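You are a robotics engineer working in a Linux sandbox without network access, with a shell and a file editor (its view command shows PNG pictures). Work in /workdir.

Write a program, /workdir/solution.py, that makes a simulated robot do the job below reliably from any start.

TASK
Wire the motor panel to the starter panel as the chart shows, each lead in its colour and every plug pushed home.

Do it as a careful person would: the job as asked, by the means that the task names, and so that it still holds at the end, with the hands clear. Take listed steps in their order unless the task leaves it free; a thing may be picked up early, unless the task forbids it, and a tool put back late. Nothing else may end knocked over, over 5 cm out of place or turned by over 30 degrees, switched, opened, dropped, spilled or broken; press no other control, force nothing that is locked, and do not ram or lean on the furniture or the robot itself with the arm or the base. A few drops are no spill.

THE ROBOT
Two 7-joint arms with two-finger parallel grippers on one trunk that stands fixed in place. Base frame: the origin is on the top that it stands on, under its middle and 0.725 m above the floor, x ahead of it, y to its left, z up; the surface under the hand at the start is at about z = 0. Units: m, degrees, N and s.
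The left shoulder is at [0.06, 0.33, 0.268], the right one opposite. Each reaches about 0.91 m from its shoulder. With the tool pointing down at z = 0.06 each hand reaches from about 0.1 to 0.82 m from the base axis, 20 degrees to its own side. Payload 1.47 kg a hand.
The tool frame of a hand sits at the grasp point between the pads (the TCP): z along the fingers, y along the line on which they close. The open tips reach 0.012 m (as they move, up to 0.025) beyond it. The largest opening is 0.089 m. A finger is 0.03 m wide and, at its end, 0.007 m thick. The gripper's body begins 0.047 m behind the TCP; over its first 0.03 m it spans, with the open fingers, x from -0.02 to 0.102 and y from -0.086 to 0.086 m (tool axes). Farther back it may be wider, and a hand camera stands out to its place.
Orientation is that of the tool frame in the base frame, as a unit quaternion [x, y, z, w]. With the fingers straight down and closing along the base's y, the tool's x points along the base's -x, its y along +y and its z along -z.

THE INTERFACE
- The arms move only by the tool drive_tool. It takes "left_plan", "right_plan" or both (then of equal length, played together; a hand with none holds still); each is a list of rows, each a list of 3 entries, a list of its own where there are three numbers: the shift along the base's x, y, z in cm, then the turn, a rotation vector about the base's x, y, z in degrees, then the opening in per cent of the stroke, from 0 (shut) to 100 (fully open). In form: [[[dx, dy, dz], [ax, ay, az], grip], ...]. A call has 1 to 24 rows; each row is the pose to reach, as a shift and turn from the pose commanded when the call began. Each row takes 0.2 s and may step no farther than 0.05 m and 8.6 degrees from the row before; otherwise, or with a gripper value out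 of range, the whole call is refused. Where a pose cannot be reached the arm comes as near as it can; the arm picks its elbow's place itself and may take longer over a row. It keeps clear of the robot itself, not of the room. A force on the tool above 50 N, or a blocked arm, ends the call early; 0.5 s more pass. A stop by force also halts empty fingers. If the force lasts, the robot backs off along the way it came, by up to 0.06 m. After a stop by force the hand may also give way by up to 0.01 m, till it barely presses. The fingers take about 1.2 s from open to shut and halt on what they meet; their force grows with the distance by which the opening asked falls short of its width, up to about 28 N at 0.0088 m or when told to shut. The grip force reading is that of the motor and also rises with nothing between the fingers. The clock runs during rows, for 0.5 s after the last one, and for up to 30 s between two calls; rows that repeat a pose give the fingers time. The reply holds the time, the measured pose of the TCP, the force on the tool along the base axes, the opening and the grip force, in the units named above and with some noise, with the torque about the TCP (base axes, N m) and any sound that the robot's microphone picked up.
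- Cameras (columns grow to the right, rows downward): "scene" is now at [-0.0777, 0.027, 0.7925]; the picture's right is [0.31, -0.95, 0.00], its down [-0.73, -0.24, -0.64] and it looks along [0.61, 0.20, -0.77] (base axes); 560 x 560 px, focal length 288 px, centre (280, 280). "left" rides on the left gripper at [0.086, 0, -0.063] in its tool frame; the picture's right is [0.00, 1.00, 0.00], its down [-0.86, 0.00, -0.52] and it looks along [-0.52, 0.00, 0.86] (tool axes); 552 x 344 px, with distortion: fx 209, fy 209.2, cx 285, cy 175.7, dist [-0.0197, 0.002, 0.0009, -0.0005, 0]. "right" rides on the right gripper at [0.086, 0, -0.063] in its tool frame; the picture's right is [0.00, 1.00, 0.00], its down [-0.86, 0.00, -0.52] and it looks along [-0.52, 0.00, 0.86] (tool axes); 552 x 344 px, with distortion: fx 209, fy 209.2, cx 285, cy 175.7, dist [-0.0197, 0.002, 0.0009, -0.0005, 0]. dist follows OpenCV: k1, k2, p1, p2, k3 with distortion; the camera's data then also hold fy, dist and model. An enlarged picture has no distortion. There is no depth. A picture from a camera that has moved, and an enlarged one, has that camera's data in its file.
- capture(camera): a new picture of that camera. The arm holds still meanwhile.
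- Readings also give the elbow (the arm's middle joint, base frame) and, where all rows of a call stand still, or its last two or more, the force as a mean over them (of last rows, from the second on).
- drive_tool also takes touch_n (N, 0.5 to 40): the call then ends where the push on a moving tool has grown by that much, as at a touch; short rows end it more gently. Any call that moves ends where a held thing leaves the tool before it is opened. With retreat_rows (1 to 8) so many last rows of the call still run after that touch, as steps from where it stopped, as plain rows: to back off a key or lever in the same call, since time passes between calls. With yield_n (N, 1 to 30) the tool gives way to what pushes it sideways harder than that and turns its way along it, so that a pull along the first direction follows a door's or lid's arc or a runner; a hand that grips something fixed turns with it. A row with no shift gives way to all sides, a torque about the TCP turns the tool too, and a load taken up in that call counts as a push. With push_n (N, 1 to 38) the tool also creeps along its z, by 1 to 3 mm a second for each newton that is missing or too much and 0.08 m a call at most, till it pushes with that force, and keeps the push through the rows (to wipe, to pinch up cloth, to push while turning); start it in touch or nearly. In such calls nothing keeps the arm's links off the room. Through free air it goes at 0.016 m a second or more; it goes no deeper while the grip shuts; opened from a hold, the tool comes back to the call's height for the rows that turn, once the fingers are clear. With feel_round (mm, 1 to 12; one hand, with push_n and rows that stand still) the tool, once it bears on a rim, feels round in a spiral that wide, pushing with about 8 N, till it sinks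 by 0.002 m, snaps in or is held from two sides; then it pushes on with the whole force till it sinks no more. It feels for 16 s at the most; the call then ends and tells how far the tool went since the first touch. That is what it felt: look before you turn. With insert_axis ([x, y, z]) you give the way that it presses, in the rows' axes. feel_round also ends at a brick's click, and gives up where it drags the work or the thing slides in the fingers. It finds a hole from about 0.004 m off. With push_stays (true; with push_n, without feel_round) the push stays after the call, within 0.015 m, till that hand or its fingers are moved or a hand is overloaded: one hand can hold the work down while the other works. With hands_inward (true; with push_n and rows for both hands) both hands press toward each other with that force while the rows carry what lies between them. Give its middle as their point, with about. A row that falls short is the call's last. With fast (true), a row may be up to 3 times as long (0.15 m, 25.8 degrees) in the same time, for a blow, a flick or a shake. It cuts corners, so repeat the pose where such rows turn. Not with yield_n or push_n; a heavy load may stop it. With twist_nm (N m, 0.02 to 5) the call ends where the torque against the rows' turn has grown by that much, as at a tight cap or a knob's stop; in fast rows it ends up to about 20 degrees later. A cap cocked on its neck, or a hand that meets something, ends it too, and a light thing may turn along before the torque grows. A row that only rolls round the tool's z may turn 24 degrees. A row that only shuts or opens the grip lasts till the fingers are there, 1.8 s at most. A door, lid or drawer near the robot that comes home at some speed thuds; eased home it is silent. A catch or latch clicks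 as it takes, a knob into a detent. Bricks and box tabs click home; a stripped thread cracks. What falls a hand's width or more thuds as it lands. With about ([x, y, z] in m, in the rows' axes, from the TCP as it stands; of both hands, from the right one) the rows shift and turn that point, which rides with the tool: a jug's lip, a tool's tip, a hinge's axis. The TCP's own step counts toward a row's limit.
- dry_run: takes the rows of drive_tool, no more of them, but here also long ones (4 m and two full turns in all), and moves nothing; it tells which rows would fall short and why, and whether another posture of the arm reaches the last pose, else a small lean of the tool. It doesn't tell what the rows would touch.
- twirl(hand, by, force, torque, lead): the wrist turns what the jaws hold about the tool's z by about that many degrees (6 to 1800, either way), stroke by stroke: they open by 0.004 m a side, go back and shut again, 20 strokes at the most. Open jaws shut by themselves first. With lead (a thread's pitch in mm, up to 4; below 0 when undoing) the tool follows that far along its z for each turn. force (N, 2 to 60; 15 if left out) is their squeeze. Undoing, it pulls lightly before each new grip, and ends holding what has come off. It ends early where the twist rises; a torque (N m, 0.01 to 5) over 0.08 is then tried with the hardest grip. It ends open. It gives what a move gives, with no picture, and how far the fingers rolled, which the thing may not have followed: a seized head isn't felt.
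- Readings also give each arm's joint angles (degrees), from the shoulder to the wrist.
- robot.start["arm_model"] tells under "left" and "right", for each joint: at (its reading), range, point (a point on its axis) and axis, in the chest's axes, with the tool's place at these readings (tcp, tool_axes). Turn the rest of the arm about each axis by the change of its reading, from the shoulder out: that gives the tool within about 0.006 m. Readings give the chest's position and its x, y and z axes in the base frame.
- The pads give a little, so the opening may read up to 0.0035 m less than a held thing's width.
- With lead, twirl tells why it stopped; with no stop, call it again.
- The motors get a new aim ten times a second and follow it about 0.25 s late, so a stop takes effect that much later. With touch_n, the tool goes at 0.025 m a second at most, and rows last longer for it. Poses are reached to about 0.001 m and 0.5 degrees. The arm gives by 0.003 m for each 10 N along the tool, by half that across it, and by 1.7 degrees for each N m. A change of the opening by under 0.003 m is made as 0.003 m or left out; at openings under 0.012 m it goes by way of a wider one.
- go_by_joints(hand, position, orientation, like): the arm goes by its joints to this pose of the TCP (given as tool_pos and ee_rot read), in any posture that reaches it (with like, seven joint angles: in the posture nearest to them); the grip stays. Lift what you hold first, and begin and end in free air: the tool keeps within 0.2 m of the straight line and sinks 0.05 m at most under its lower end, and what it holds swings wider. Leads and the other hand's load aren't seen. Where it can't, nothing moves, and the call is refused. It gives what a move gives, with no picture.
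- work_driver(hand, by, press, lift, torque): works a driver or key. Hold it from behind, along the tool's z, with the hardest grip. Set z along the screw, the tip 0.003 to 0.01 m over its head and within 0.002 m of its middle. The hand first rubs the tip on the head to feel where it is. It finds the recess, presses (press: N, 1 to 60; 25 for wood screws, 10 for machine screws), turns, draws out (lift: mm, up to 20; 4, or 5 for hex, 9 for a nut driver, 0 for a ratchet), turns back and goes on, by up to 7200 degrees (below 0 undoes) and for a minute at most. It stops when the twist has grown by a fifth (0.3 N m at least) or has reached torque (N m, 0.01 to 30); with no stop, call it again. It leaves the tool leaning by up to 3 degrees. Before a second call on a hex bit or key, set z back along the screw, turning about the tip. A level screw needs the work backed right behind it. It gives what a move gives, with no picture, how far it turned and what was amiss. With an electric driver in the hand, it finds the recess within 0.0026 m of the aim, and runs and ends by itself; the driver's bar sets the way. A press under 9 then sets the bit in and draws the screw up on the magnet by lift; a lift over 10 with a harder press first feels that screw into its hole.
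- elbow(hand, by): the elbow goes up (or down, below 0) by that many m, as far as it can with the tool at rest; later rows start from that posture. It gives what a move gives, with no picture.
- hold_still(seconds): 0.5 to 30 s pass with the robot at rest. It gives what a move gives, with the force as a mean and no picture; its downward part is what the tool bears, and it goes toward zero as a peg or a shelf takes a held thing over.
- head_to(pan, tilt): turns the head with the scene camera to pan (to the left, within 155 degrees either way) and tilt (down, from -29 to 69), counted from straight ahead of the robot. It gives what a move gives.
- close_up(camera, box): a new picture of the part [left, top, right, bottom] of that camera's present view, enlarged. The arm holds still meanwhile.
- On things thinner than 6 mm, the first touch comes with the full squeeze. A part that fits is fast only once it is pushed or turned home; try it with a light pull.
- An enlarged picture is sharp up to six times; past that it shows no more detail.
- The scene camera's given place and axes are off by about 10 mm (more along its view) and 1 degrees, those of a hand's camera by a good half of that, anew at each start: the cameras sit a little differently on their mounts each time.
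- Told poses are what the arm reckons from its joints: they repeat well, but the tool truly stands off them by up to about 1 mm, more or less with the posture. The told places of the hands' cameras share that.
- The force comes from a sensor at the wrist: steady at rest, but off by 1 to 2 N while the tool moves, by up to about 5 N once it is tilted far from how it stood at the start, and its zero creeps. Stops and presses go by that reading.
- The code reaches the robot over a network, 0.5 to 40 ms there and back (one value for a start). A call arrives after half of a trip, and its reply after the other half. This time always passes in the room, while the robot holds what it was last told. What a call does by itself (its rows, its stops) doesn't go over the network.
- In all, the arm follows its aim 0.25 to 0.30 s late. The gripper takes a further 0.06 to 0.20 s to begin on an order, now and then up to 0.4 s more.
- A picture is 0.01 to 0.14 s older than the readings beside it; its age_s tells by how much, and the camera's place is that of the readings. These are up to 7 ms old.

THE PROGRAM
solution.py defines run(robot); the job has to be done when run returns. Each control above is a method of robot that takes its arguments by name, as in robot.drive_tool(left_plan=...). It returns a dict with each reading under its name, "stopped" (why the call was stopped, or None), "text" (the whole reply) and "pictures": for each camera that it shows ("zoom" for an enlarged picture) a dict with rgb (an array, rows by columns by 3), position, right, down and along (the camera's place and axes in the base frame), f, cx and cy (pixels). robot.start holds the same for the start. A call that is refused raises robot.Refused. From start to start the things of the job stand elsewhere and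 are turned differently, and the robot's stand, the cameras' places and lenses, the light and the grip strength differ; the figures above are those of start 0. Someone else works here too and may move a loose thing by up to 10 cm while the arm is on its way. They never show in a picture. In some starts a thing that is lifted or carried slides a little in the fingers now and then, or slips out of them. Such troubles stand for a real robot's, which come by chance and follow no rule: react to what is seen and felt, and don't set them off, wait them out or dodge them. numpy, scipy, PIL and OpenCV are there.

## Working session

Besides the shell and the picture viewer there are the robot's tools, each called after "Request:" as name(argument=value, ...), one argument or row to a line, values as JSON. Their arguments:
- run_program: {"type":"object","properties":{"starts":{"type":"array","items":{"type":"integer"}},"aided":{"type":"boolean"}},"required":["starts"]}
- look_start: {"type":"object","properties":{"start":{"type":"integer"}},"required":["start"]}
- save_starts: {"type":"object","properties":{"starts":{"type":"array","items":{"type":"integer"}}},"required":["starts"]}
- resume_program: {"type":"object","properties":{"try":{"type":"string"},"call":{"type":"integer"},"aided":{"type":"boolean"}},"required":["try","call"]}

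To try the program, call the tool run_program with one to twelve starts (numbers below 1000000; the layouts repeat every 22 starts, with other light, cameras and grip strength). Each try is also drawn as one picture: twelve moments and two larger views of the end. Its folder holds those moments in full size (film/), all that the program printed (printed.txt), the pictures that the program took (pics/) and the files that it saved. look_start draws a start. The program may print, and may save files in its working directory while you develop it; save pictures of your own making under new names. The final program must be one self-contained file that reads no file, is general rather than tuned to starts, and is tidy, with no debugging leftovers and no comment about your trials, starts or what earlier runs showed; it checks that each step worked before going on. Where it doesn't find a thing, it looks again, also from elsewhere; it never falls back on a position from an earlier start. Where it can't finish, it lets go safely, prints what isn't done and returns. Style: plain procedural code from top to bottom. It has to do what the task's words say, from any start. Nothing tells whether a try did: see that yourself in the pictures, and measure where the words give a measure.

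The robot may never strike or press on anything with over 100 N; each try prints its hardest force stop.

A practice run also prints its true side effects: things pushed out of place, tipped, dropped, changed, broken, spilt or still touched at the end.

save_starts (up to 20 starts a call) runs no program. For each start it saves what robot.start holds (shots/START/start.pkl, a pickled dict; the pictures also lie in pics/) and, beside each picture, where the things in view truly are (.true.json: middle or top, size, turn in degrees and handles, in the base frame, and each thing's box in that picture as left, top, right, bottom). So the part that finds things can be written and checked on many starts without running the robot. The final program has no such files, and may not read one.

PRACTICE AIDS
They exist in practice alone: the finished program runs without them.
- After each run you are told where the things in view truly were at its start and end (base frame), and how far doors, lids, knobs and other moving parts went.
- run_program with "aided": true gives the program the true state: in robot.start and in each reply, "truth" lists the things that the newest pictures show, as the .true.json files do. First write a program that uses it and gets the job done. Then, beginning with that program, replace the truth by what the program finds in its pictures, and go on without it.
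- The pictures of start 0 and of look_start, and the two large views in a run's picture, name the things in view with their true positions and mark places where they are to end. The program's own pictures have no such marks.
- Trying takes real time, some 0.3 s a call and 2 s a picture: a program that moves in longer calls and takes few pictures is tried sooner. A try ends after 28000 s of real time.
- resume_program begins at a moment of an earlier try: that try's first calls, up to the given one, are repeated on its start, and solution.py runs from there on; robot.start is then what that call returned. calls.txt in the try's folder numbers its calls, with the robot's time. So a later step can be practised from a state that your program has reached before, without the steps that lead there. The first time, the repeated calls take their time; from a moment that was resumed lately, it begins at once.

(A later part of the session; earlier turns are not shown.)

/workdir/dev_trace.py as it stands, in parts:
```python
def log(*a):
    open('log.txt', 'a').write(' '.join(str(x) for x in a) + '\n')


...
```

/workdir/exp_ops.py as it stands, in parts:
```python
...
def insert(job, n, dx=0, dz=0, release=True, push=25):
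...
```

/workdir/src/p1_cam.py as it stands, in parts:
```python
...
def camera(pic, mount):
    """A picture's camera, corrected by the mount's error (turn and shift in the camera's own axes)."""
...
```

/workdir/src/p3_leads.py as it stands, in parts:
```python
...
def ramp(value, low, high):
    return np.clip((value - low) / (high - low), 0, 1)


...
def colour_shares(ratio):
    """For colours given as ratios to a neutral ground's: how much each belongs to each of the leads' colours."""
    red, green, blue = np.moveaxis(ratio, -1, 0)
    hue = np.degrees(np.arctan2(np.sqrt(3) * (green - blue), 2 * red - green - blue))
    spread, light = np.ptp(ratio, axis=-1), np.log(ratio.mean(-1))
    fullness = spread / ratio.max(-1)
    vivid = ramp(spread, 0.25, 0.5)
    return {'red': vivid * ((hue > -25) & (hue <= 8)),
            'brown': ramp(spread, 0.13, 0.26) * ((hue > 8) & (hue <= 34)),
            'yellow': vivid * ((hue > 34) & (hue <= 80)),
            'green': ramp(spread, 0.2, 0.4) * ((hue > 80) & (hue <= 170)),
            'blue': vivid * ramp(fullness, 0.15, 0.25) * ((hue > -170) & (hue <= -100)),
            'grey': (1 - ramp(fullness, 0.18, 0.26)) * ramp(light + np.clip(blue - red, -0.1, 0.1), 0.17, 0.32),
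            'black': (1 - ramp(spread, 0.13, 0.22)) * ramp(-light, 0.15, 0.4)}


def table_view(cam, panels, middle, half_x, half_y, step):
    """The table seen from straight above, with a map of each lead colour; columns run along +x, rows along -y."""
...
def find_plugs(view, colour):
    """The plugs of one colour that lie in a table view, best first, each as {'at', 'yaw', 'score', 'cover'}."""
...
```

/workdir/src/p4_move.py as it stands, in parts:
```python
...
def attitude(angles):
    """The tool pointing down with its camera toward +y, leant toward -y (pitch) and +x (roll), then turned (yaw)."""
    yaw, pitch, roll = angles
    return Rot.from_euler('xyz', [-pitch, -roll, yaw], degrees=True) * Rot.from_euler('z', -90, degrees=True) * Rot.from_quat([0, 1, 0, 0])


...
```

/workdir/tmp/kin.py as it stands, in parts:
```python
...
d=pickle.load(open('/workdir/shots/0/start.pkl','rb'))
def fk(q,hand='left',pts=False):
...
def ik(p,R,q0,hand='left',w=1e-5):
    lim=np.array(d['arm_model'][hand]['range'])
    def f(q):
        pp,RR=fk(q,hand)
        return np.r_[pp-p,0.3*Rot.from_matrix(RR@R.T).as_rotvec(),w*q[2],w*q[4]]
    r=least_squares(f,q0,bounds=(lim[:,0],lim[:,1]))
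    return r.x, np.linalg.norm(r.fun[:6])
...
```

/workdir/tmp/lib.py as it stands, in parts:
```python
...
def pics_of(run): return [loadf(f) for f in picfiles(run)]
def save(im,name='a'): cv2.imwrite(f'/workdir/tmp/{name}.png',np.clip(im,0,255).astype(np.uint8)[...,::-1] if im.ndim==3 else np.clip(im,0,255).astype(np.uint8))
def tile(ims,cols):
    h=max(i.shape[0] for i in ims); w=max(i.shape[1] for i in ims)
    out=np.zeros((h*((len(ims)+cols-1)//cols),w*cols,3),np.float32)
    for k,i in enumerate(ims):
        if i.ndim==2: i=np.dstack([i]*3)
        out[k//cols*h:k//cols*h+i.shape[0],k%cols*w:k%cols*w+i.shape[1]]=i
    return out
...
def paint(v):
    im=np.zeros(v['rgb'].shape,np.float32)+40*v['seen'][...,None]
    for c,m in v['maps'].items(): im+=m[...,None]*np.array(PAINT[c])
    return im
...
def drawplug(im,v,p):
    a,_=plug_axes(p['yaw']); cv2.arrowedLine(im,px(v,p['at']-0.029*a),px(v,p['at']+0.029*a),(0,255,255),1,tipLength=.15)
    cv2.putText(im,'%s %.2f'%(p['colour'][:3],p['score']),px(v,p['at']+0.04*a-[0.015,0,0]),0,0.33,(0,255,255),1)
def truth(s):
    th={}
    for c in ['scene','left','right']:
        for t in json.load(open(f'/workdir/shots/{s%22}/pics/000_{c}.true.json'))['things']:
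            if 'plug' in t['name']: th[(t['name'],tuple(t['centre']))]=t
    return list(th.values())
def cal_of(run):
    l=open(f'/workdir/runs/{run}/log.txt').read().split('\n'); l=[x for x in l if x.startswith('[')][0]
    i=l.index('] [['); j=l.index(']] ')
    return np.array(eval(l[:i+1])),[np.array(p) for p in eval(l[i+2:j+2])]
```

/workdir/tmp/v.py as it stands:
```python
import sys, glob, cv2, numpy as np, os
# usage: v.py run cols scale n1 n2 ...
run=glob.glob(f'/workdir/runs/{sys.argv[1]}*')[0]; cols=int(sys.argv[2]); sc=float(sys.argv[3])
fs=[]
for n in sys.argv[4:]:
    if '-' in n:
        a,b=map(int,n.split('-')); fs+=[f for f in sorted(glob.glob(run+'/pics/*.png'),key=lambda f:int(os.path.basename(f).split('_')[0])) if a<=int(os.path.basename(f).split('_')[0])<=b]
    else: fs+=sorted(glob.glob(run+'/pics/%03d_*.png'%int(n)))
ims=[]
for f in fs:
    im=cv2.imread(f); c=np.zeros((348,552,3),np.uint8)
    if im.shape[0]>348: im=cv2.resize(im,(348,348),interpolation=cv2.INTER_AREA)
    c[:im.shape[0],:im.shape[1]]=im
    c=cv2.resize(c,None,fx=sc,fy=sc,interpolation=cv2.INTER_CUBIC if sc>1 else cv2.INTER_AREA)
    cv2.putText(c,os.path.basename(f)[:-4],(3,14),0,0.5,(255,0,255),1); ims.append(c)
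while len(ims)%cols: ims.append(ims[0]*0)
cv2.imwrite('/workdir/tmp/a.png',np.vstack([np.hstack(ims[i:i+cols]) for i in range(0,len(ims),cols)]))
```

View /workdir/tmp/a.png

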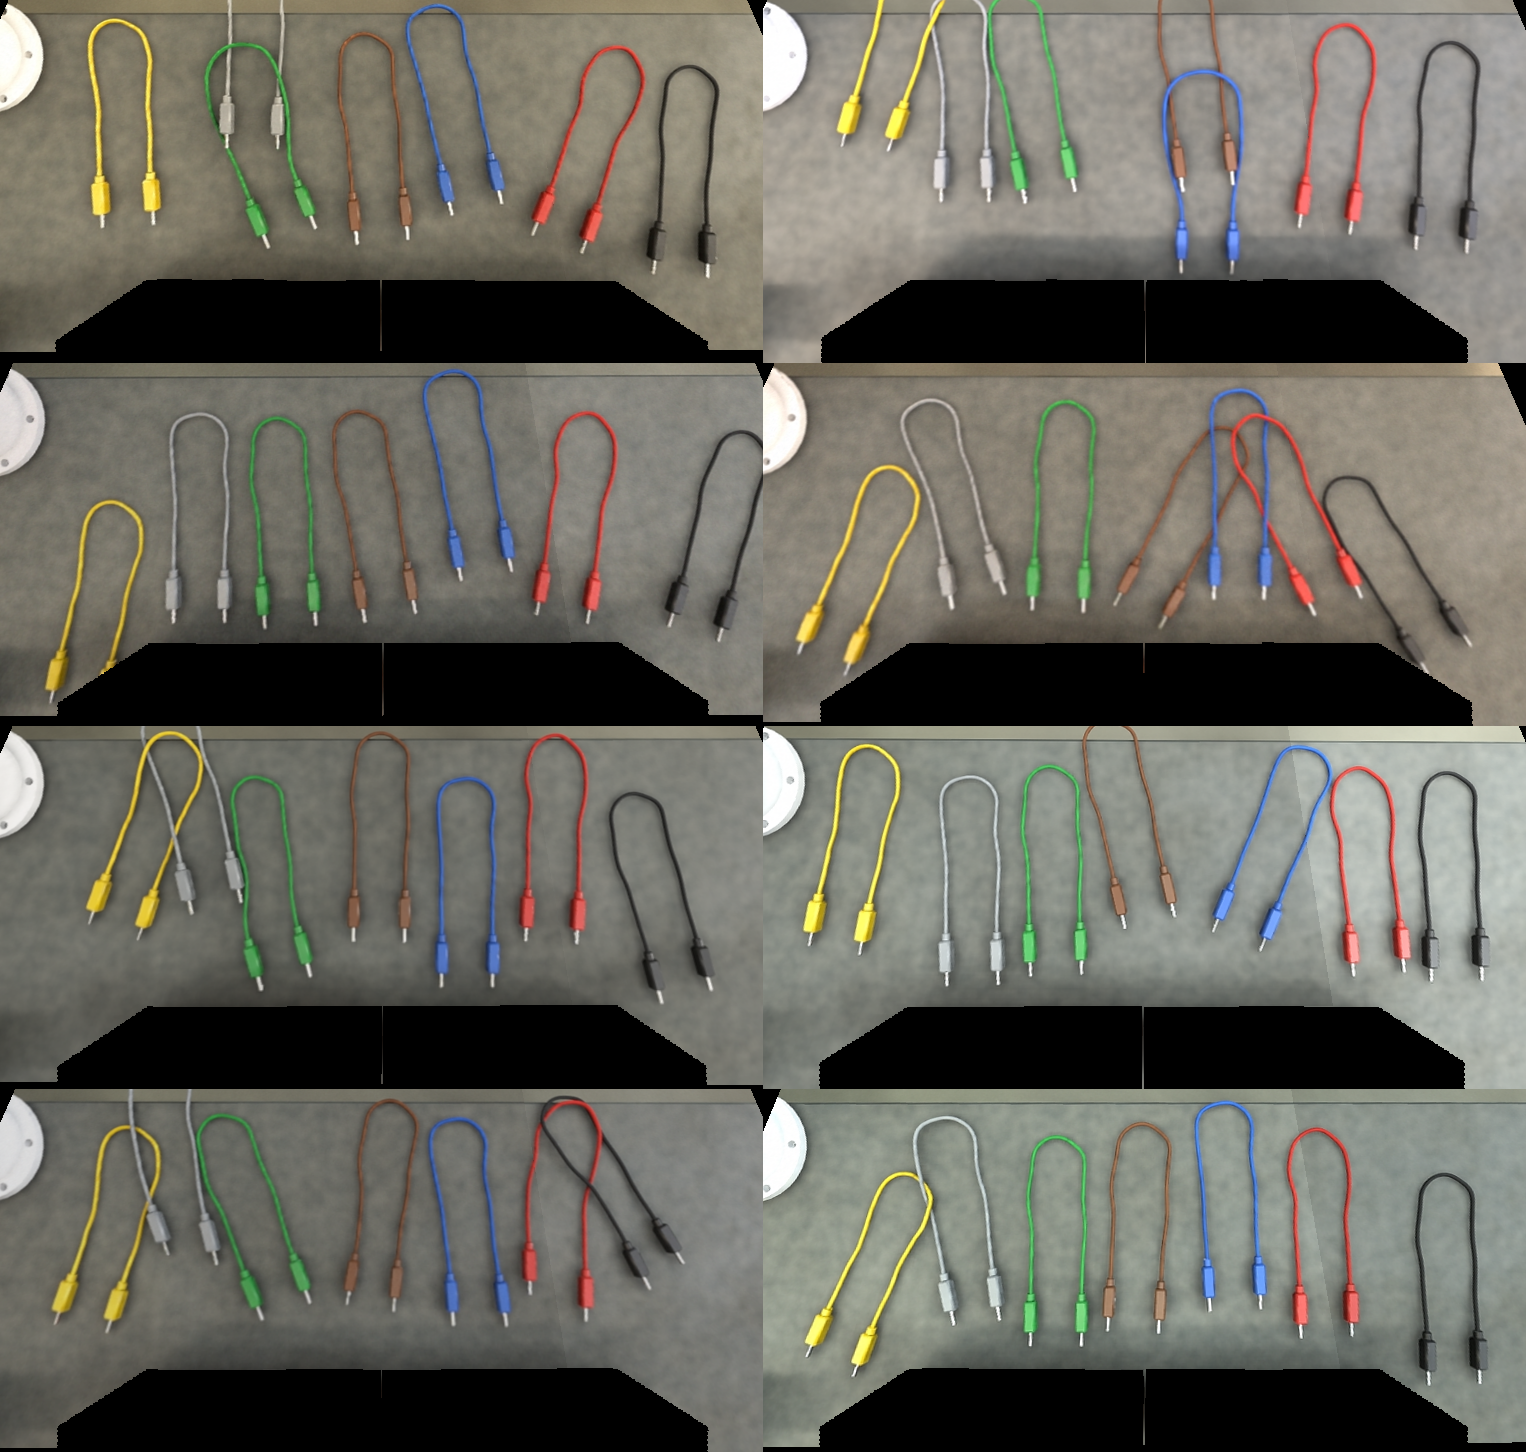

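```bash
cd /workdir; ls runs/012_start7/pics runs/012_start5/pics runs/012_start2/pics | grep png | tr '\n' ' '; ls runs/010_start0/pics | grep png | tr '\n' ' '; cat runs/012_start7/log.txt | cut -c1-230 | tail -50
```

```text
000_left.png 000_right.png 000_scene.png 005_zoom.png 007_zoom.png 017_zoom.png 019_zoom.png 024_zoom.png 027_zoom.png 034_scene.png 036_zoom.png 039_zoom.png 042_zoom.png 046_zoom.png 047_zoom.png 000_left.png 000_right.png 000_scene.png 005_zoom.png 008_zoom.png 015_zoom.png 020_zoom.png 023_zoom.png 028_zoom.png 000_left.png 000_right.png 000_scene.png 005_zoom.png 007_zoom.png 034_zoom.png 037_zoom.png 041_zoom.png 044_zoom.png 048_zoom.png 051_zoom.png 055_zoom.png 058_zoom.png 062_zoom.png 065_zoom.png 000_left.png 000_right.png 000_scene.png 004_left.png 006_left.png 008_left.png 011_left.png 013_left.png 015_left.png 018_left.png 021_zoom.png 023_zoom.png 042_zoom.png 050_zoom.png 052_zoom.png 073_zoom.png 080_zoom.png 083_zoom.png 103_zoom.png 110_zoom.png 112_zoom.png 132_zoom.png 139_zoom.png 141_zoom.png 159_zoom.png 166_zoom.png 168_zoom.png 180_zoom.png 187_zoom.png 189_zoom.png 207_zoom.png 213_zoom.png 216_zoom.png 232_zoom.png 239_zoom.png 241_zoom.png 259_zoom.png 266_zoom.png 268_zoom.png 286_zoom.png 293_zoom.png 295_zoom.png 313_zoom.png 319_zoom.png 321_zoom.png 340_zoom.png 346_zoom.png 348_zoom.png 350_zoom.png     16.9 [0.3737, 0.1481, 0.0276] [ 0.2  0.1 -0.2] F [0.0, -0.2, 0.1] w 0.0232 
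    18.0 [0.3733, 0.1483, 0.0273] [ 0.2  0.1 -0.2] F [-0.2, -0.1, 0.1] w 0.0124 
    19.2 [0.3729, 0.1681, 0.108] [-0.3 -0.2  0.3] F [0.0, -0.2, 0.0] w 0.0124 
    20.1 [0.3343, 0.1344, 0.0703] [ 0.2 -0.  -0.2] F [-0.1, 0.3, -0.2] w 0.0124 
small
    20.9 [0.3342, 0.1351, 0.0705] [ 0.2 -0.  -0.2] F [0.2, 0.0, -0.5] w 0.0124 
    21.7 [0.3353, 0.1352, 0.0705] [ 0.2  0.1 -0.2] F [0.0, 0.0, -0.2] w 0.0124 
    22.4 [0.3352, 0.1351, 0.0705] [ 0.2 -0.  -0.2] F [-0.1, -0.2, -0.1] w 0.0124 
    23.2 [0.3352, 0.1351, 0.0705] [ 0.2 -0.  -0.2] F [0.2, 0.0, -0.1] w 0.0124 
    23.9 [0.3352, 0.1351, 0.0705] [ 0.2 -0.  -0.2] F [0.0, 0.0, -0.2] w 0.0124 
    24.7 [0.3352, 0.1351, 0.0705] [ 0.2 -0.  -0.2] F [0.1, -0.1, -0.2] w 0.0124 
    25.5 [0.3343, 0.1347, 0.0715] [ 0.2 -0.  -0.2] F [0.1, -0.2, -0.1] w 0.0124 
    26.2 [0.3344, 0.1347, 0.0714] [ 0.2 -0.  -0.2] F [-0.1, -0.3, -0.2] w 0.0124 
    27.0 [0.3346, 0.1298, 0.071] [ 0.1 -0.  -0.2] F [-0.1, -0.1, -0.4] w 0.0124 
    27.8 [0.3345, 0.1248, 0.0706] [ 0.2 -0.  -0.2] F [0.0, -0.1, -0.4] w 0.0124 
    28.5 [0.3345, 0.1346, 0.071] [ 0.2  0.1 -0.2] F [-0.2, -0.2, -0.3] w 0.0124 
    29.3 [0.3353, 0.13, 0.0704] [ 0.2 -0.  -0.3] F [0.1, -0.1, -0.4] w 0.0124 
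    30.0 [0.3348, 0.1251, 0.0706] [ 0.2 -0.  -0.2] F [0.2, -0.3, -0.3] w 0.0124 
    30.8 [0.3347, 0.1254, 0.0706] [ 0.2 -0.  -0.2] F [0.0, -0.1, -0.2] w 0.0124 
    31.6 [0.3348, 0.1253, 0.0706] [ 0.2 -0.  -0.2] F [0.2, -0.2, -0.3] w 0.0124 
offset 0 0
    32.3 [0.3342, 0.1173, 0.0714] [ 0.2  0.1 -0.2] F [0.3, -0.2, -0.3] w 0.0124 
    36.0 [0.3336, 0.0968, 0.0719] [ 0.5 -2.3 -0.3] F [0.6, 0.9, -0.5] w 0.0124 ['the left tool went since the first touch: [0.0004, -0.0159, 0.0011]', 'heard: snap', 'stopped in row 3 (left hand): it sank and bears again, or is he
['the left tool went since the first touch: [0.0004, -0.0159, 0.0011]', 'chest position: [-0.0, -0.0, 0.2679]', 'chest axes: [[1.0, 0.0, 0.0], [0.0, 1.0, 0.0], [0.0, 0.0, 1.0]]', 'head pan, tilt: [22.4, 57.7]', 'heard: snap', 'sto
    37.0 [0.3336, 0.0969, 0.0719] [ 0.5 -2.3 -0.3] F [-0.1, 0.5, 0.3] w 0.0124 ["stopped in row 1 (left hand): the force on the tool changed by as much as was asked; the commanded pose now lies on the row's line, as far along as t
    37.8 [0.3339, 0.1261, 0.0722] [-0.  -0.   0.2] F [-0.3, -0.2, -0.1] w 0.0124 ['heard: pop']
offset 0.002 0
    38.5 [0.3355, 0.1182, 0.0706] [ 0.1 -0.2  0. ] F [-0.1, 0.0, -0.3] w 0.0124 
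    42.7 [0.3342, 0.096, 0.0712] [ 0.4 -2.7 -1.2] F [0.1, 0.6, -1.2] w 0.0124 ['the left tool went since the first touch: [0.0001, -0.0133, 0.0007]', 'heard: snap', 'stopped in row 3 (left hand): it sank and bears again, or is hel
['the left tool went since the first touch: [0.0001, -0.0133, 0.0007]', 'chest position: [-0.0, -0.0001, 0.2679]', 'chest axes: [[1.0, -0.0001, 0.0], [0.0001, 1.0, 0.0], [0.0, 0.0, 1.0]]', 'head pan, tilt: [22.4, 57.7]', 'heard: s
    43.8 [0.3344, 0.0975, 0.0712] [ 0.4 -2.8 -1.3] F [-0.6, 3.4, 1.1] w 0.0124 ["stopped in row 1 (left hand): the force on the tool changed by as much as was asked; the commanded pose now lies on the row's line, as far along as t
    44.5 [0.3344, 0.1262, 0.0714] [-0. -0. -0.] F [-0.7, -0.1, -0.3] w 0.0124 ['heard: pop']
offset 0 0.0025
    45.3 [0.3332, 0.1177, 0.0734] [-0.  -0.2 -0. ] F [0.0, -0.3, -0.1] w 0.0124 
    50.6 [0.3339, 0.0951, 0.0714] [ 0.3 -3.9 -0.6] F [-0.1, 1.0, -0.4] w 0.0124 ['the left tool went since the first touch: [0.0006, -0.0177, -0.0018]', 'heard: snap', 'stopped in row 3 (left hand): it sank and bears again, or is 
['the left tool went since the first touch: [0.0006, -0.0177, -0.0018]', 'chest position: [-0.0, -0.0, 0.2679]', 'chest axes: [[1.0, 0.0, 0.0], [0.0, 1.0, 0.0], [0.0, 0.0, 1.0]]', 'head pan, tilt: [22.4, 57.7]', 'heard: snap', 'st
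    51.6 [0.3339, 0.0952, 0.0714] [ 0.3 -3.9 -0.6] F [-0.4, 0.7, 0.3] w 0.0124 ["stopped in row 1 (left hand): the force on the tool changed by as much as was asked; the commanded pose now lies on the row's line, as far along as t
    52.4 [0.3341, 0.1253, 0.0713] [-0.  -0.   0.2] F [-0.2, -0.2, 0.0] w 0.0124 ['heard: pop']
offset 0 -0.0025
    53.1 [0.3334, 0.1177, 0.0687] [-0.   0.  -0.2] F [-0.1, -0.3, 0.2] w 0.0124 
    57.9 [0.334, 0.0943, 0.071] [ 0.3 -5.4 -0.4] F [0.5, 1.1, 0.2] w 0.0124 ['the left tool went since the first touch: [0.0001, -0.0138, 0.0023]', 'heard: snap', 'stopped in row 3 (left hand): it sank and bears again, or is held 
['the left tool went since the first touch: [0.0001, -0.0138, 0.0023]', 'chest position: [-0.0, -0.0, 0.2679]', 'chest axes: [[1.0, -0.0001, 0.0], [0.0001, 1.0, 0.0], [0.0, 0.0, 1.0]]', 'head pan, tilt: [22.4, 57.7]', 'heard: snap
    58.9 [0.3338, 0.0954, 0.0714] [ 0.4 -5.6 -0.4] F [0.2, 3.1, 1.5] w 0.0124 ["stopped in row 1 (left hand): the force on the tool changed by as much as was asked; the commanded pose now lies on the row's line, as far along as th
    59.7 [0.3337, 0.1242, 0.0712] [ 0.1 -0.2  0. ] F [0.1, -0.4, 0.0] w 0.0124 ['heard: pop']
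offset -0.003 0.002
    60.5 [0.331, 0.1181, 0.073] [-0. -0. -0.] F [0.1, -0.3, -0.1] w 0.0124 
    72.7 [0.3342, 0.094, 0.0708] [-0.1 -5.4 -0.5] F [-0.3, 1.1, 0.2] w 0.0124 ['the left tool went since the first touch: [0.0039, -0.0182, -0.0012]', 'heard: snap', 'stopped in row 3 (left hand): it sank and bears again, or is he
['the left tool went since the first touch: [0.0039, -0.0182, -0.0012]', 'chest position: [-0.0, -0.0001, 0.2679]', 'chest axes: [[1.0, -0.0001, 0.0], [0.0001, 1.0, 0.0], [0.0, 0.0, 1.0]]', 'head pan, tilt: [22.4, 57.7]', 'heard: 
    73.5 [0.3342, 0.094, 0.0708] [-0.1 -5.4 -0.6] F [0.3, -0.3, -1.1] w 0.0124 ["stopped in row 1 (left hand): the force on the tool changed by as much as was asked; the commanded pose now lies on the row's line, as far along as t
    74.2 [0.3337, 0.1238, 0.0707] [ 0.2 -0.4  0.2] F [-0.7, 0.7, -0.7] w 0.0124 ['heard: pop']
```

```bash
cd /workdir; python tmp/v.py 010_start0 3 0.9 50 80 83 110 139 166 187 213 266 293 319 346
```

```text
(no output)
```

View /workdir/tmp/a.png

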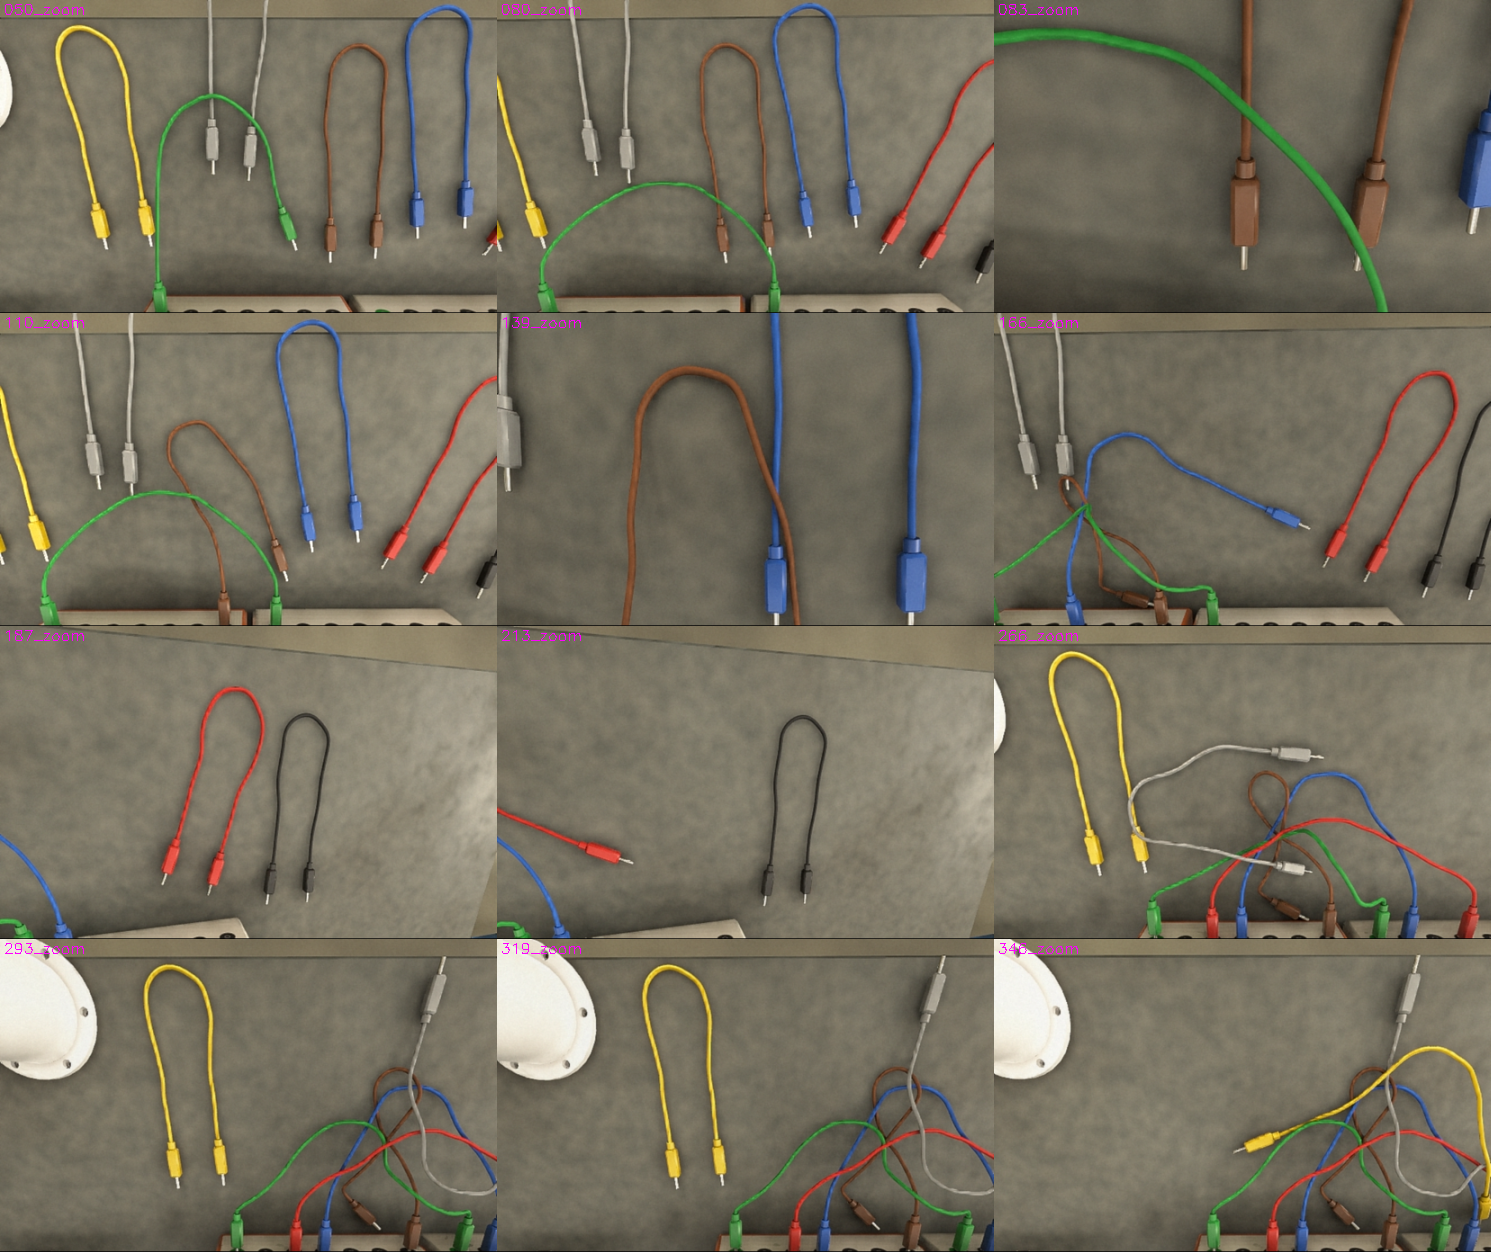

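```bash
cd /workdir; python tmp/v.py 012_start7 3 0.9 34 37 41 48 55 62; cp tmp/a.png tmp/b.png; python tmp/v.py 012_start5 3 0.9 8 15 20; cp tmp/a.png tmp/c.png;  python tmp/v.py 012_start2 3 0.9 17 19 39; python -c "
import cv2,numpy as np
cv2.imwrite('tmp/a.png',np.vstack([cv2.imread('tmp/%s.png'%n) for n in 'bca']))"
```

```text
(no output)
```

View /workdir/tmp/a.png

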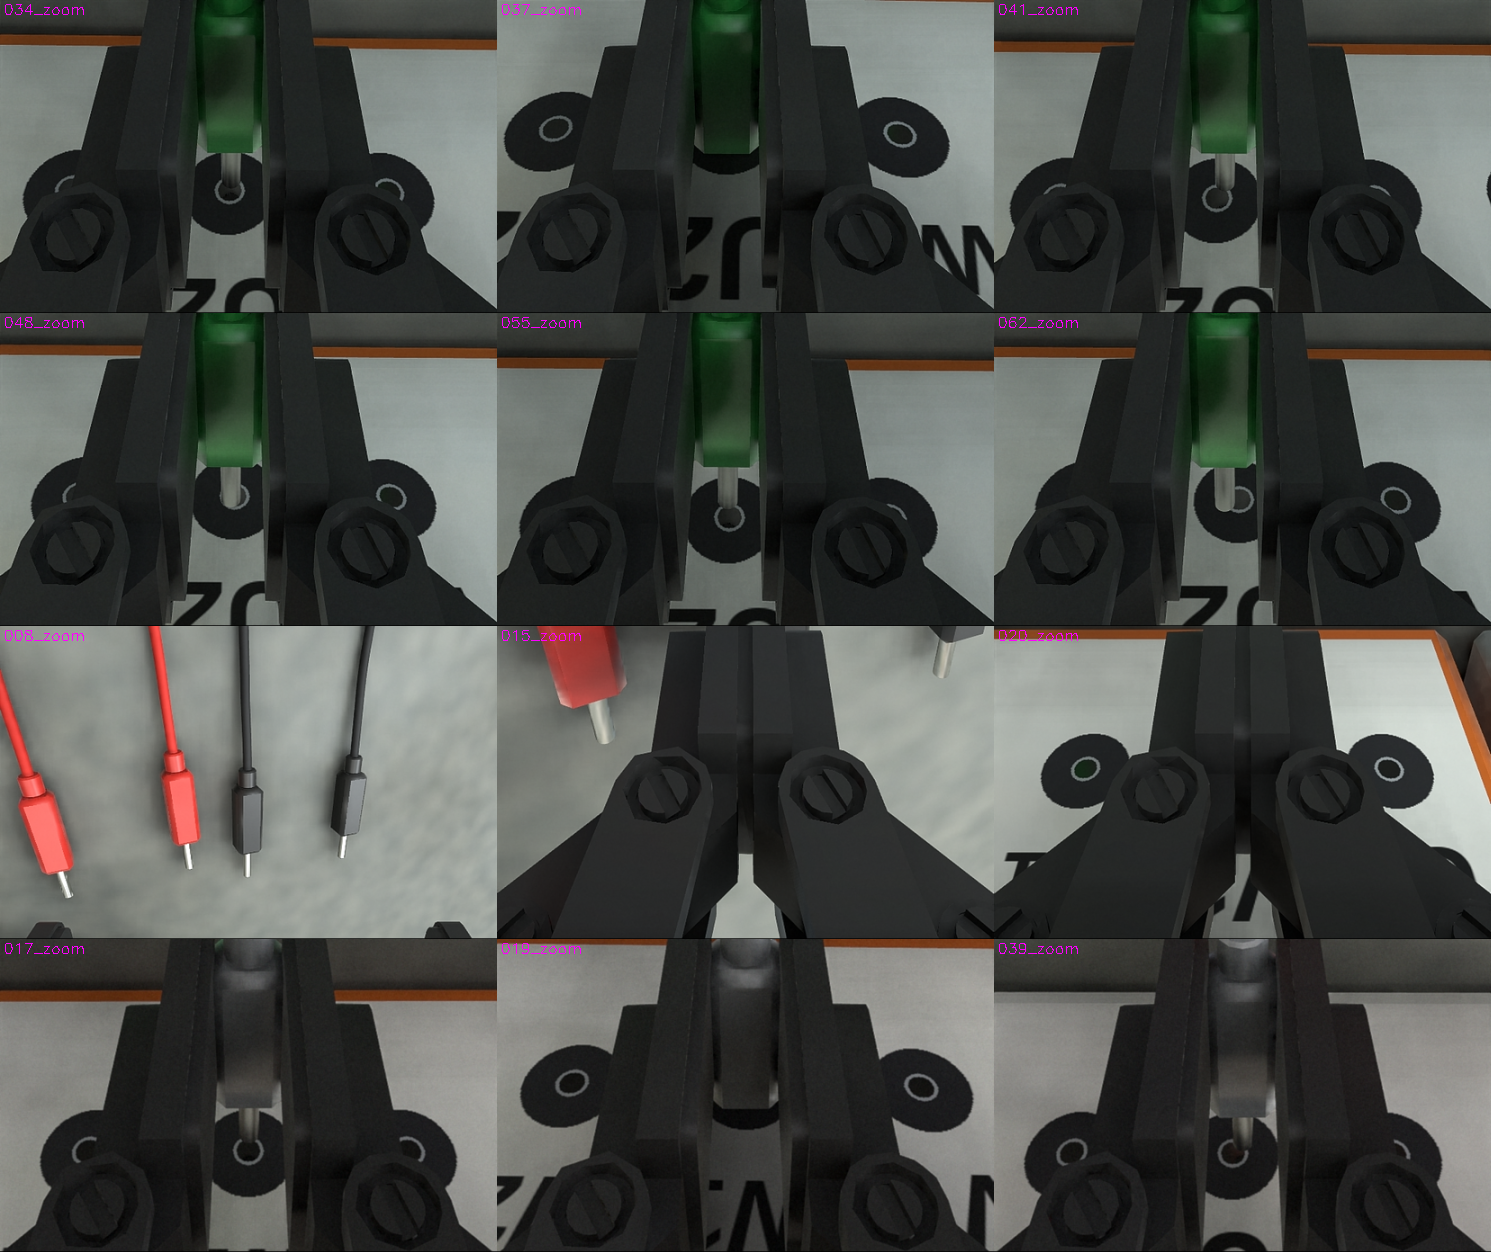

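```bash
cd /workdir; ls runs/012_start4/pics | grep png | tr '\n' ' '; cut -c1-150 runs/012_start4/log.txt; python tmp/v.py 012_start4 4 0.7 8-60; cat tmp/kin.py
```

```text
000_left.png 000_right.png 000_scene.png 005_zoom.png 006_scene.png 009_zoom.png 012_zoom.png 014_zoom.png 021_scene.png 023_zoom.png 025_zoom.png 027_zoom.png 030_zoom.png 032_zoom.png 034_zoom.png 038_zoom.png 040_zoom.png 045_zoom.png     6.4 [0.2191, 0.1273, 0.2832] [ 0.2 -9.7  0.1] F [0.1, 0.1, 0.2] w 0.0888 
    10.6 [0.3508, 0.1, 0.3001] [-59.9  -0.4  -0. ] F [-0.2, 0.0, 0.2] w 0.0228 
    11.4 [0.3508, 0.1001, 0.3001] [-59.7  -0.3   0.1] F [-0.1, 0.0, 0.2] w 0.0228 
    14.6 [0.3502, 0.0998, 0.3] [29.7  0.1  0.1] F [0.0, 0.0, 0.1] w 0.0228 
    16.6 [0.2441, 0.1927, 0.1197] [-17.5  -0.   -0.4] F [0.0, 0.0, 0.1] w 0.0888 
near [0.2411 0.1835 0.0062] -17.493309646302666 [(array([0.2406, 0.1829, 0.0062]), np.float64(-17.90870404777246), np.float64(1.1823603384734147))]
    19.7 [0.2431, 0.1928, 0.0978] [-17.7   0.2   0.3] F [0.0, 0.0, 0.2] w 0.0236 
    20.6 [0.2436, 0.1921, 0.0477] [-18.2  -0.3  -0.1] F [-0.1, 0.2, 0.0] w 0.0236 
    22.0 [0.2437, 0.1927, 0.0272] [-17.7   0.1   0.1] F [0.0, -0.1, 0.4] w 0.0236 
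    23.4 [0.2437, 0.1927, 0.027] [-17.8   0.1   0.1] F [-0.1, 0.1, 0.1] w 0.0124 
    24.6 [0.2498, 0.2111, 0.1075] [-17.8   0.2  -0.1] F [-0.1, 0.0, -0.3] w 0.0124 
    26.0 [0.2504, 0.1506, 0.2503] [-0.1 -0.2 -0. ] F [0.0, 0.0, -0.3] w 0.0124 
    27.6 [0.3, 0.2, 0.4196] [0.2 0.  0.2] F [-0.1, 0.2, -0.3] w 0.0124 
    28.9 [0.38, 0.2195, 0.421] [-0.   0.2 -0.1] F [-0.1, 0.0, -0.1] w 0.0124 
    31.7 [0.3801, 0.2203, 0.3393] [-0.  -0.1  0.1] F [0.0, 0.1, 0.0] w 0.0124 
    33.1 [0.4998, 0.2197, 0.2402] [-0.  -0.2 -0. ] F [-0.4, 0.2, 0.1] w 0.0124 
    34.9 [0.5982, 0.1326, 0.1097] [-0.1  0.2 -0.2] F [-0.1, 0.0, -0.1] w 0.0124 
    35.9 [0.5994, 0.118, 0.0719] [-0.1 -0.1  0.2] F [-0.1, 0.1, -0.1] w 0.0124 
    39.5 [0.5983, 0.1, 0.0718] [-0.  -3.2 -2.1] F [-0.1, 1.2, 0.0] w 0.0124 ['the left tool went since the first touch: [0.0, -0.0121, 0.0014]', 'stop
["left joints allow a turn about the tool's z of: [320.0, -90.0]", 'the left tool went since the first touch: [0.0, -0.0121, 0.0014]', 'chest position
    40.8 [0.5984, 0.1, 0.0718] [-0.  -3.2 -2.1] F [0.0, 0.2, 0.1] w 0.0236 
    41.8 [0.5979, 0.1002, 0.1421] [ 0.  -0.1 -0.1] F [0.0, 0.1, -0.4] w 0.0236 
    44.5 [0.4206, 0.185, 0.2827] [  0.2 -10.   -0.1] F [0.0, 0.1, 0.1] w 0.0888 
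import pickle, numpy as np
from scipy.spatial.transform import Rotation as Rot
from scipy.optimize import least_squares
d=pickle.load(open('/workdir/shots/0/start.pkl','rb'))
def fk(q,hand='left',pts=False):
    m=d['arm_model'][hand]
    R=np.eye(3); t=np.zeros(3); P=[]
    for a,p,q0,qq in zip(m['axis'],m['point'],m['at'],q):
        a=np.array(a)/np.linalg.norm(a); p=np.array(p)
        P.append(R@p+t+[0,0,0.268])
        r=Rot.from_rotvec(a*np.radians(qq-q0)).as_matrix()
        t=t+R@(p-r@p); R=R@r
    out=R@np.array(m['tcp'])+t+[0,0,0.268], R@np.array(m['tool_axes']).T
    return out+(P,) if pts else out
def ik(p,R,q0,hand='left',w=1e-5):
    lim=np.array(d['arm_model'][hand]['range'])
    def f(q):
        pp,RR=fk(q,hand)
        return np.r_[pp-p,0.3*Rot.from_matrix(RR@R.T).as_rotvec(),w*q[2],w*q[4]]
    r=least_squares(f,q0,bounds=(lim[:,0],lim[:,1]))
    return r.x, np.linalg.norm(r.fun[:6])
DOWN=np.diag([-1.,1,-1])
Y=Rot.from_euler('z',-90,degrees=True).as_matrix()@DOWN
if __name__=='__main__':
    np.set_printoptions(precision=3,suppress=True)
    print(fk([0]*7,pts=True))
    for x,y,z in [(0.2,0.1,.025),(0.2,.25,.025),(0.3,0.11,.06),(0.5,0.11,.06),(0.7,0.11,.06),(0.75,0.11,.06),(0.8,0.11,.06),(0.8,0.15,.025),(0.85,.12,.025),(0.9,.15,.025)]:
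        for tilt in [0,10,20,30,40]:
            q,e=ik(np.array([x,y,z]),Rot.from_euler('y',-tilt,degrees=True).as_matrix()@Y,[20,20,0,90,0,70,110])
            if e<1e-3: print(x,y,z,tilt,q.round(0),round(e,4)); break
```

View /workdir/tmp/a.png

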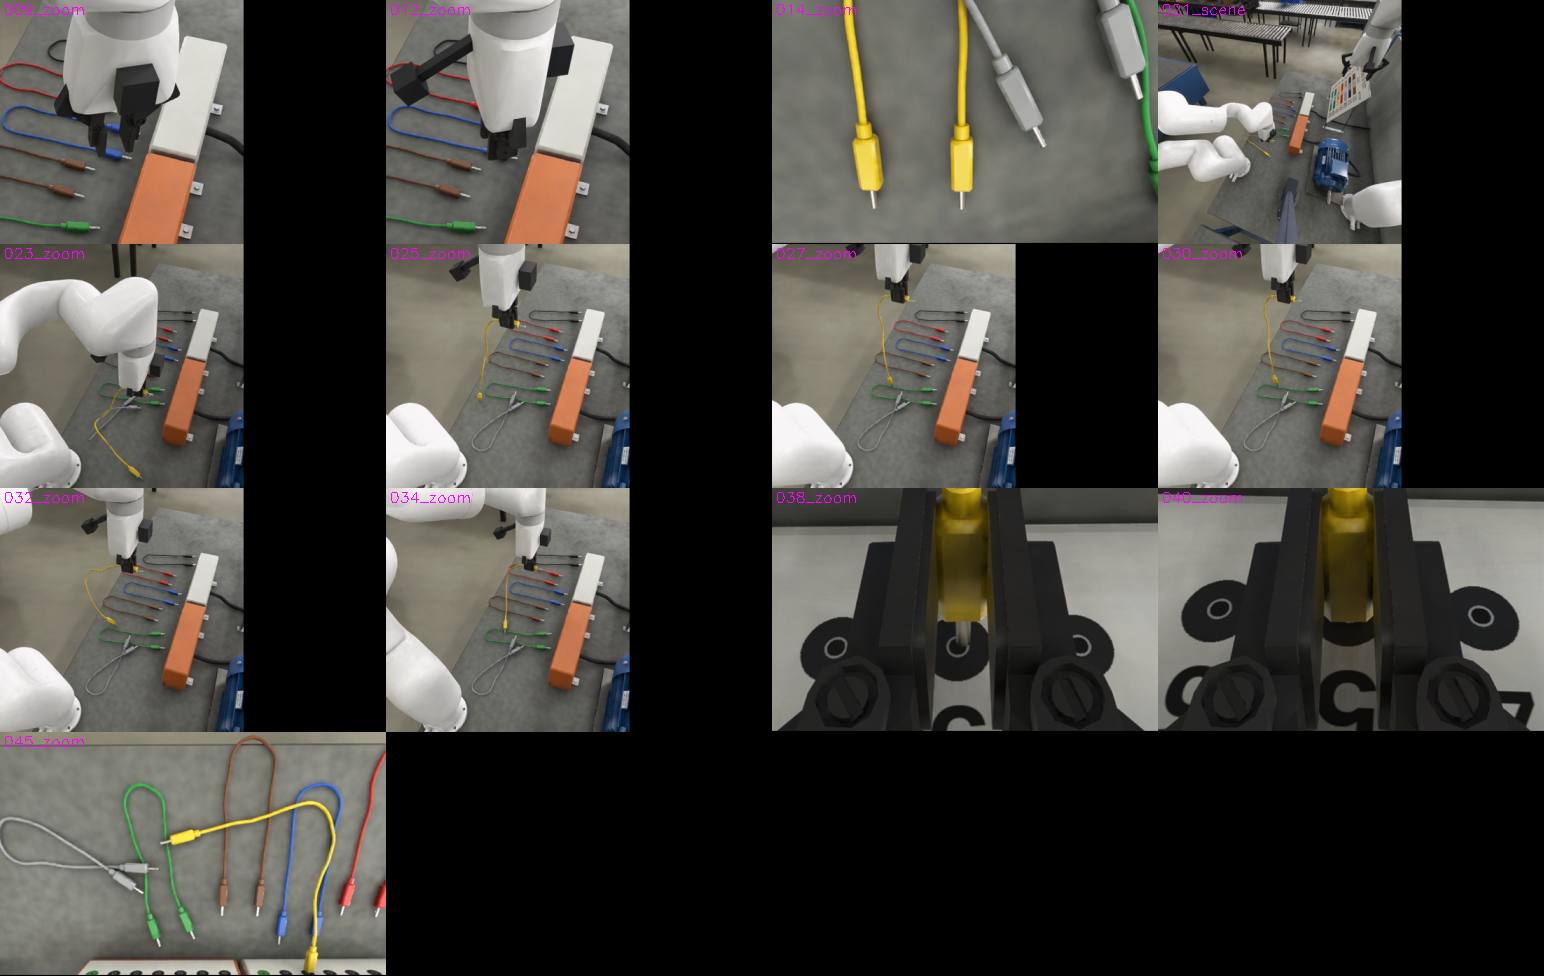

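```bash
cd /workdir/tmp; python - <<'E'
from kin import *
np.set_printoptions(precision=3,suppress=True)
p,R,P=fk([0]*7,pts=True); print(p,np.array(P)); print(d['arm_model']['left']['range'])
import sys; sys.path.insert(0,'.')
from lib import attitude
for pos in [(.75,.13,.0275),(.78,.13,.0275),(.82,.13,.0275),(.88,.12,.0275),(.76,.22,.46),(.72,.22,.46),(.191,.18,.0275),(.191,.18,.06),(.2437,.1927,.0275),(.23,.265,.0275),(.195,.185,.0275),(.175,.26,.0275),(.25,.22,.46)]:
    for roll in ([0,5,10,15,20,25,30,35,40] if pos[0]>.5 else [0,-5,-10,-15,-20,-25]):
        Rm=attitude((0,0,roll)).as_matrix()
        q,e=ik(np.array(pos),Rm,[20,20,0,90,0,70,110])
        if e<1e-3:
            _,_,P=fk(q,pts=True)
            w=np.array(pos)-Rm[:,2]*0.30
            print(pos,roll,q.round(0),np.linalg.norm(w-[.06,.33,.268]).round(3),np.linalg.norm(np.array(P[5])-pos).round(3)); break
E
python - <<'E'
import sys; sys.path.insert(0,'/workdir/tmp')
from lib import *
for s in range(22):
    T=truth(s)
    print(s,' '.join('%s(%.2f,%.2f)'%(t['name'][:9],*t['centre'][:2]) for t in sorted(T,key=lambda t:t['centre'][0]) if t['centre'][0]<.27 or t['centre'][0]>.74))
E
```

```text
[-0.041  0.33   1.15 ] [[ 0.06   0.33   0.268]
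 [ 0.06   0.33   0.268]
 [ 0.06   0.33   0.561]
 [ 0.113  0.33   0.561]
 [ 0.035  0.33   0.903]
 [ 0.035  0.33   0.903]
 [-0.041  0.33   1.   ]]
[[-175.0, 175.0], [-116.0, 118.0], [-175.0, 175.0], [-3.0, 181.0], [-175.0, 175.0], [-95.0, 178.0], [-175.0, 175.0]]
(0.75, 0.13, 0.0275) 0 [ 16.  71.   0.  39.   0.  70. 106.] 0.721 0.258
(0.78, 0.13, 0.0275) 10 [ 17.  66.  -2.  50.  -2.  54. 107.] 0.699 0.258
(0.82, 0.13, 0.0275) 20 [ 18.  69.  -4.  48.  -3.  44. 109.] 0.688 0.258
(0.88, 0.12, 0.0275) 40 [ 20.  79. -11.  40.  -7.  23. 117.] 0.661 0.258
(0.76, 0.22, 0.46) 30 [ 12.  33.  -3.  44.  -4.  73. 100.] 0.72 0.258
(0.72, 0.22, 0.46) 25 [ 12.  26.  -2.  52.  -4.  77. 101.] 0.715 0.258
(0.191, 0.18, 0.0275) 0 [ 26. -32.  41. 181.  42.  31. 114.] 0.208 0.258
(0.191, 0.18, 0.06) 0 [ 33. -43.  27. 181.  27.  42. 122.] 0.219 0.258
(0.2437, 0.1927, 0.0275) 0 [ 37. -20.   0. 177.  -0.  22. 127.] 0.237 0.258
(0.23, 0.265, 0.0275) 0 [-19. -57.  71. 181.  72.  57.  70.] 0.191 0.258
(0.195, 0.185, 0.0275) 0 [ 23. -33.  43. 181.  44.  32. 111.] 0.207 0.258
(0.175, 0.26, 0.0275) -10 [ -20. -102.   88.  181.   84.  112.   67.] 0.189 0.258
(0.25, 0.22, 0.46) 0 [ 30. -42.  -0. 113.   0. 109. 120.] 0.539 0.258
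0 yellow pl(0.19,0.17) yellow pl(0.25,0.17) black plu(0.80,0.12) black plu(0.86,0.12)
1 yellow pl(0.17,0.26) yellow pl(0.23,0.25) black plu(0.80,0.15) black plu(0.85,0.14)
2 yellow pl(0.14,0.05) yellow pl(0.20,0.04) grey plug(0.27,0.14) black plu(0.82,0.13) black plu(0.87,0.11)
3 yellow pl(0.13,0.10) yellow pl(0.18,0.08) black plu(0.79,0.07) black plu(0.84,0.10)
4 yellow pl(0.19,0.20) yellow pl(0.24,0.18) black plu(0.80,0.11) black plu(0.85,0.13)
5 yellow pl(0.14,0.18) yellow pl(0.19,0.17) red plug(0.79,0.15) black plu(0.82,0.14) black plu(0.87,0.14)
6 yellow pl(0.15,0.16) yellow pl(0.21,0.15) grey plug(0.26,0.23) black plu(0.78,0.20) black plu(0.81,0.22)
7 yellow pl(0.14,0.12) yellow pl(0.19,0.10) black plu(0.81,0.10) black plu(0.87,0.10)
8 yellow pl(0.19,0.26) yellow pl(0.25,0.25) black plu(0.78,0.18) black plu(0.83,0.17)
9 yellow pl(0.13,-0.00) yellow pl(0.18,0.03) black plu(0.75,0.22) black plu(0.80,0.20)
10 yellow pl(0.16,0.06) yellow pl(0.21,0.05) red plug(0.75,0.12) black plu(0.81,0.12) black plu(0.87,0.13)
11 yellow pl(0.12,0.06) yellow pl(0.18,0.07) black plu(0.77,0.15) black plu(0.82,0.16)
12 yellow pl(0.17,0.26) yellow pl(0.23,0.24) black plu(0.82,0.09) black plu(0.88,0.09)
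13 yellow pl(0.15,0.02) yellow pl(0.20,0.01) grey plug(0.27,0.14) black plu(0.78,0.16) black plu(0.83,0.19)
14 yellow pl(0.16,0.18) yellow pl(0.21,0.18) grey plug(0.27,0.14) black plu(0.76,0.17) black plu(0.81,0.17)
15 yellow pl(0.16,0.07) yellow pl(0.21,0.10) black plu(0.77,0.16) black plu(0.83,0.18)
16 yellow pl(0.12,0.05) yellow pl(0.17,0.04) black plu(0.79,0.14) black plu(0.84,0.11)
17 yellow pl(0.13,0.01) yellow pl(0.18,0.03) red plug(0.78,0.13) black plu(0.81,0.10) black plu(0.87,0.10)
18 yellow pl(0.16,0.02) yellow pl(0.21,0.04) black plu(0.78,0.09) black plu(0.83,0.11)
19 yellow pl(0.18,0.27) yellow pl(0.23,0.26) red plug(0.75,0.18) black plu(0.79,0.07)
20 yellow pl(0.13,0.02) yellow pl(0.18,0.01) black plu(0.75,0.23)
21 yellow pl(0.17,0.20) yellow pl(0.23,0.20) grey plug(0.27,0.17) black plu(0.77,0.17) black plu(0.83,0.17)
```

```bash
cd /workdir; python - <<'E'
s=open('src/p3_leads.py').read()
s=s.replace("""            'black': (1 - ramp(spread, 0.13, 0.22)) * ramp(-light, 0.15, 0.4)}""","""            'black': (1 - ramp(fullness, 0.2, 0.3)) * np.maximum(ramp(-light, 0.45, 0.8), ramp(np.log(blue / red), 0.03, 0.07) * ramp(-light, -0.05, 0.1))}""")
open('src/p3_leads.py','w').write(s)
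E
cd tmp; cat > t12.py <<'E'
from lib import *
ims=[]
for s in range(11):
    P=pics_of(f'011_start{s}'); m,p=cal_of(f'011_start{s}')
    T=[t for t in truth(s) if 'black' in t['name']]
    c=np.mean([t['centre'] for t in T],0)
    v=table_view(camera(P[14],m),p,c,0.07,0.07,0.0006)
    a=v['rgb'].copy(); b=paint(v)
    t=v['tint']; 
    ch=128+np.dstack([t[...,2]-t[...,0]]*3)*800
    for q in find_plugs(v,'black'):
        drawplug(a,v,q)
        tt=min(T,key=lambda t:np.linalg.norm(np.array(t['centre'][:2])-q['at'][:2]))
        print(s,(q['at'][:2]-tt['centre'][:2]).round(4),round(np.degrees(q['yaw']),1),tt.get('turn',tt.get('yaw')),round(q['score'],2),round(q['lead'],2))
    ims+= [a,ch,b]
save(tile(ims,6))
print(T[0])
E
python t12.py
```

```text
0 [-0.0012 -0.0014] -5.2 -180.0 0.72 0.24
1 [ 0.0014 -0.0009] -4.4 176.0 0.55 0.38
1 [-0.0007 -0.0007] -9.7 176.0 0.47 0.33
2 [0.002  0.0005] -21.6 163.0 0.79 0.55
5 [-0.004  -0.0013] -3.2 -178.0 0.87 0.33
7 [-0.0028 -0.0006] -3.2 -178.0 0.56 0.26
8 [0.0035 0.0001] 2.0 -178.0 0.49 0.3
10 [-0.0016 -0.0026] 1.3 -173.0 0.63 0.33
{'name': 'black plug', 'centre': [0.87, 0.13, 0.006], 'size': [0.012, 0.012, 0.058], 'yaw': -173.0, 'tilt': 90, 'foot_top_z': [0.0, 0.013], 'box': [340, 239, 354, 245]}
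```

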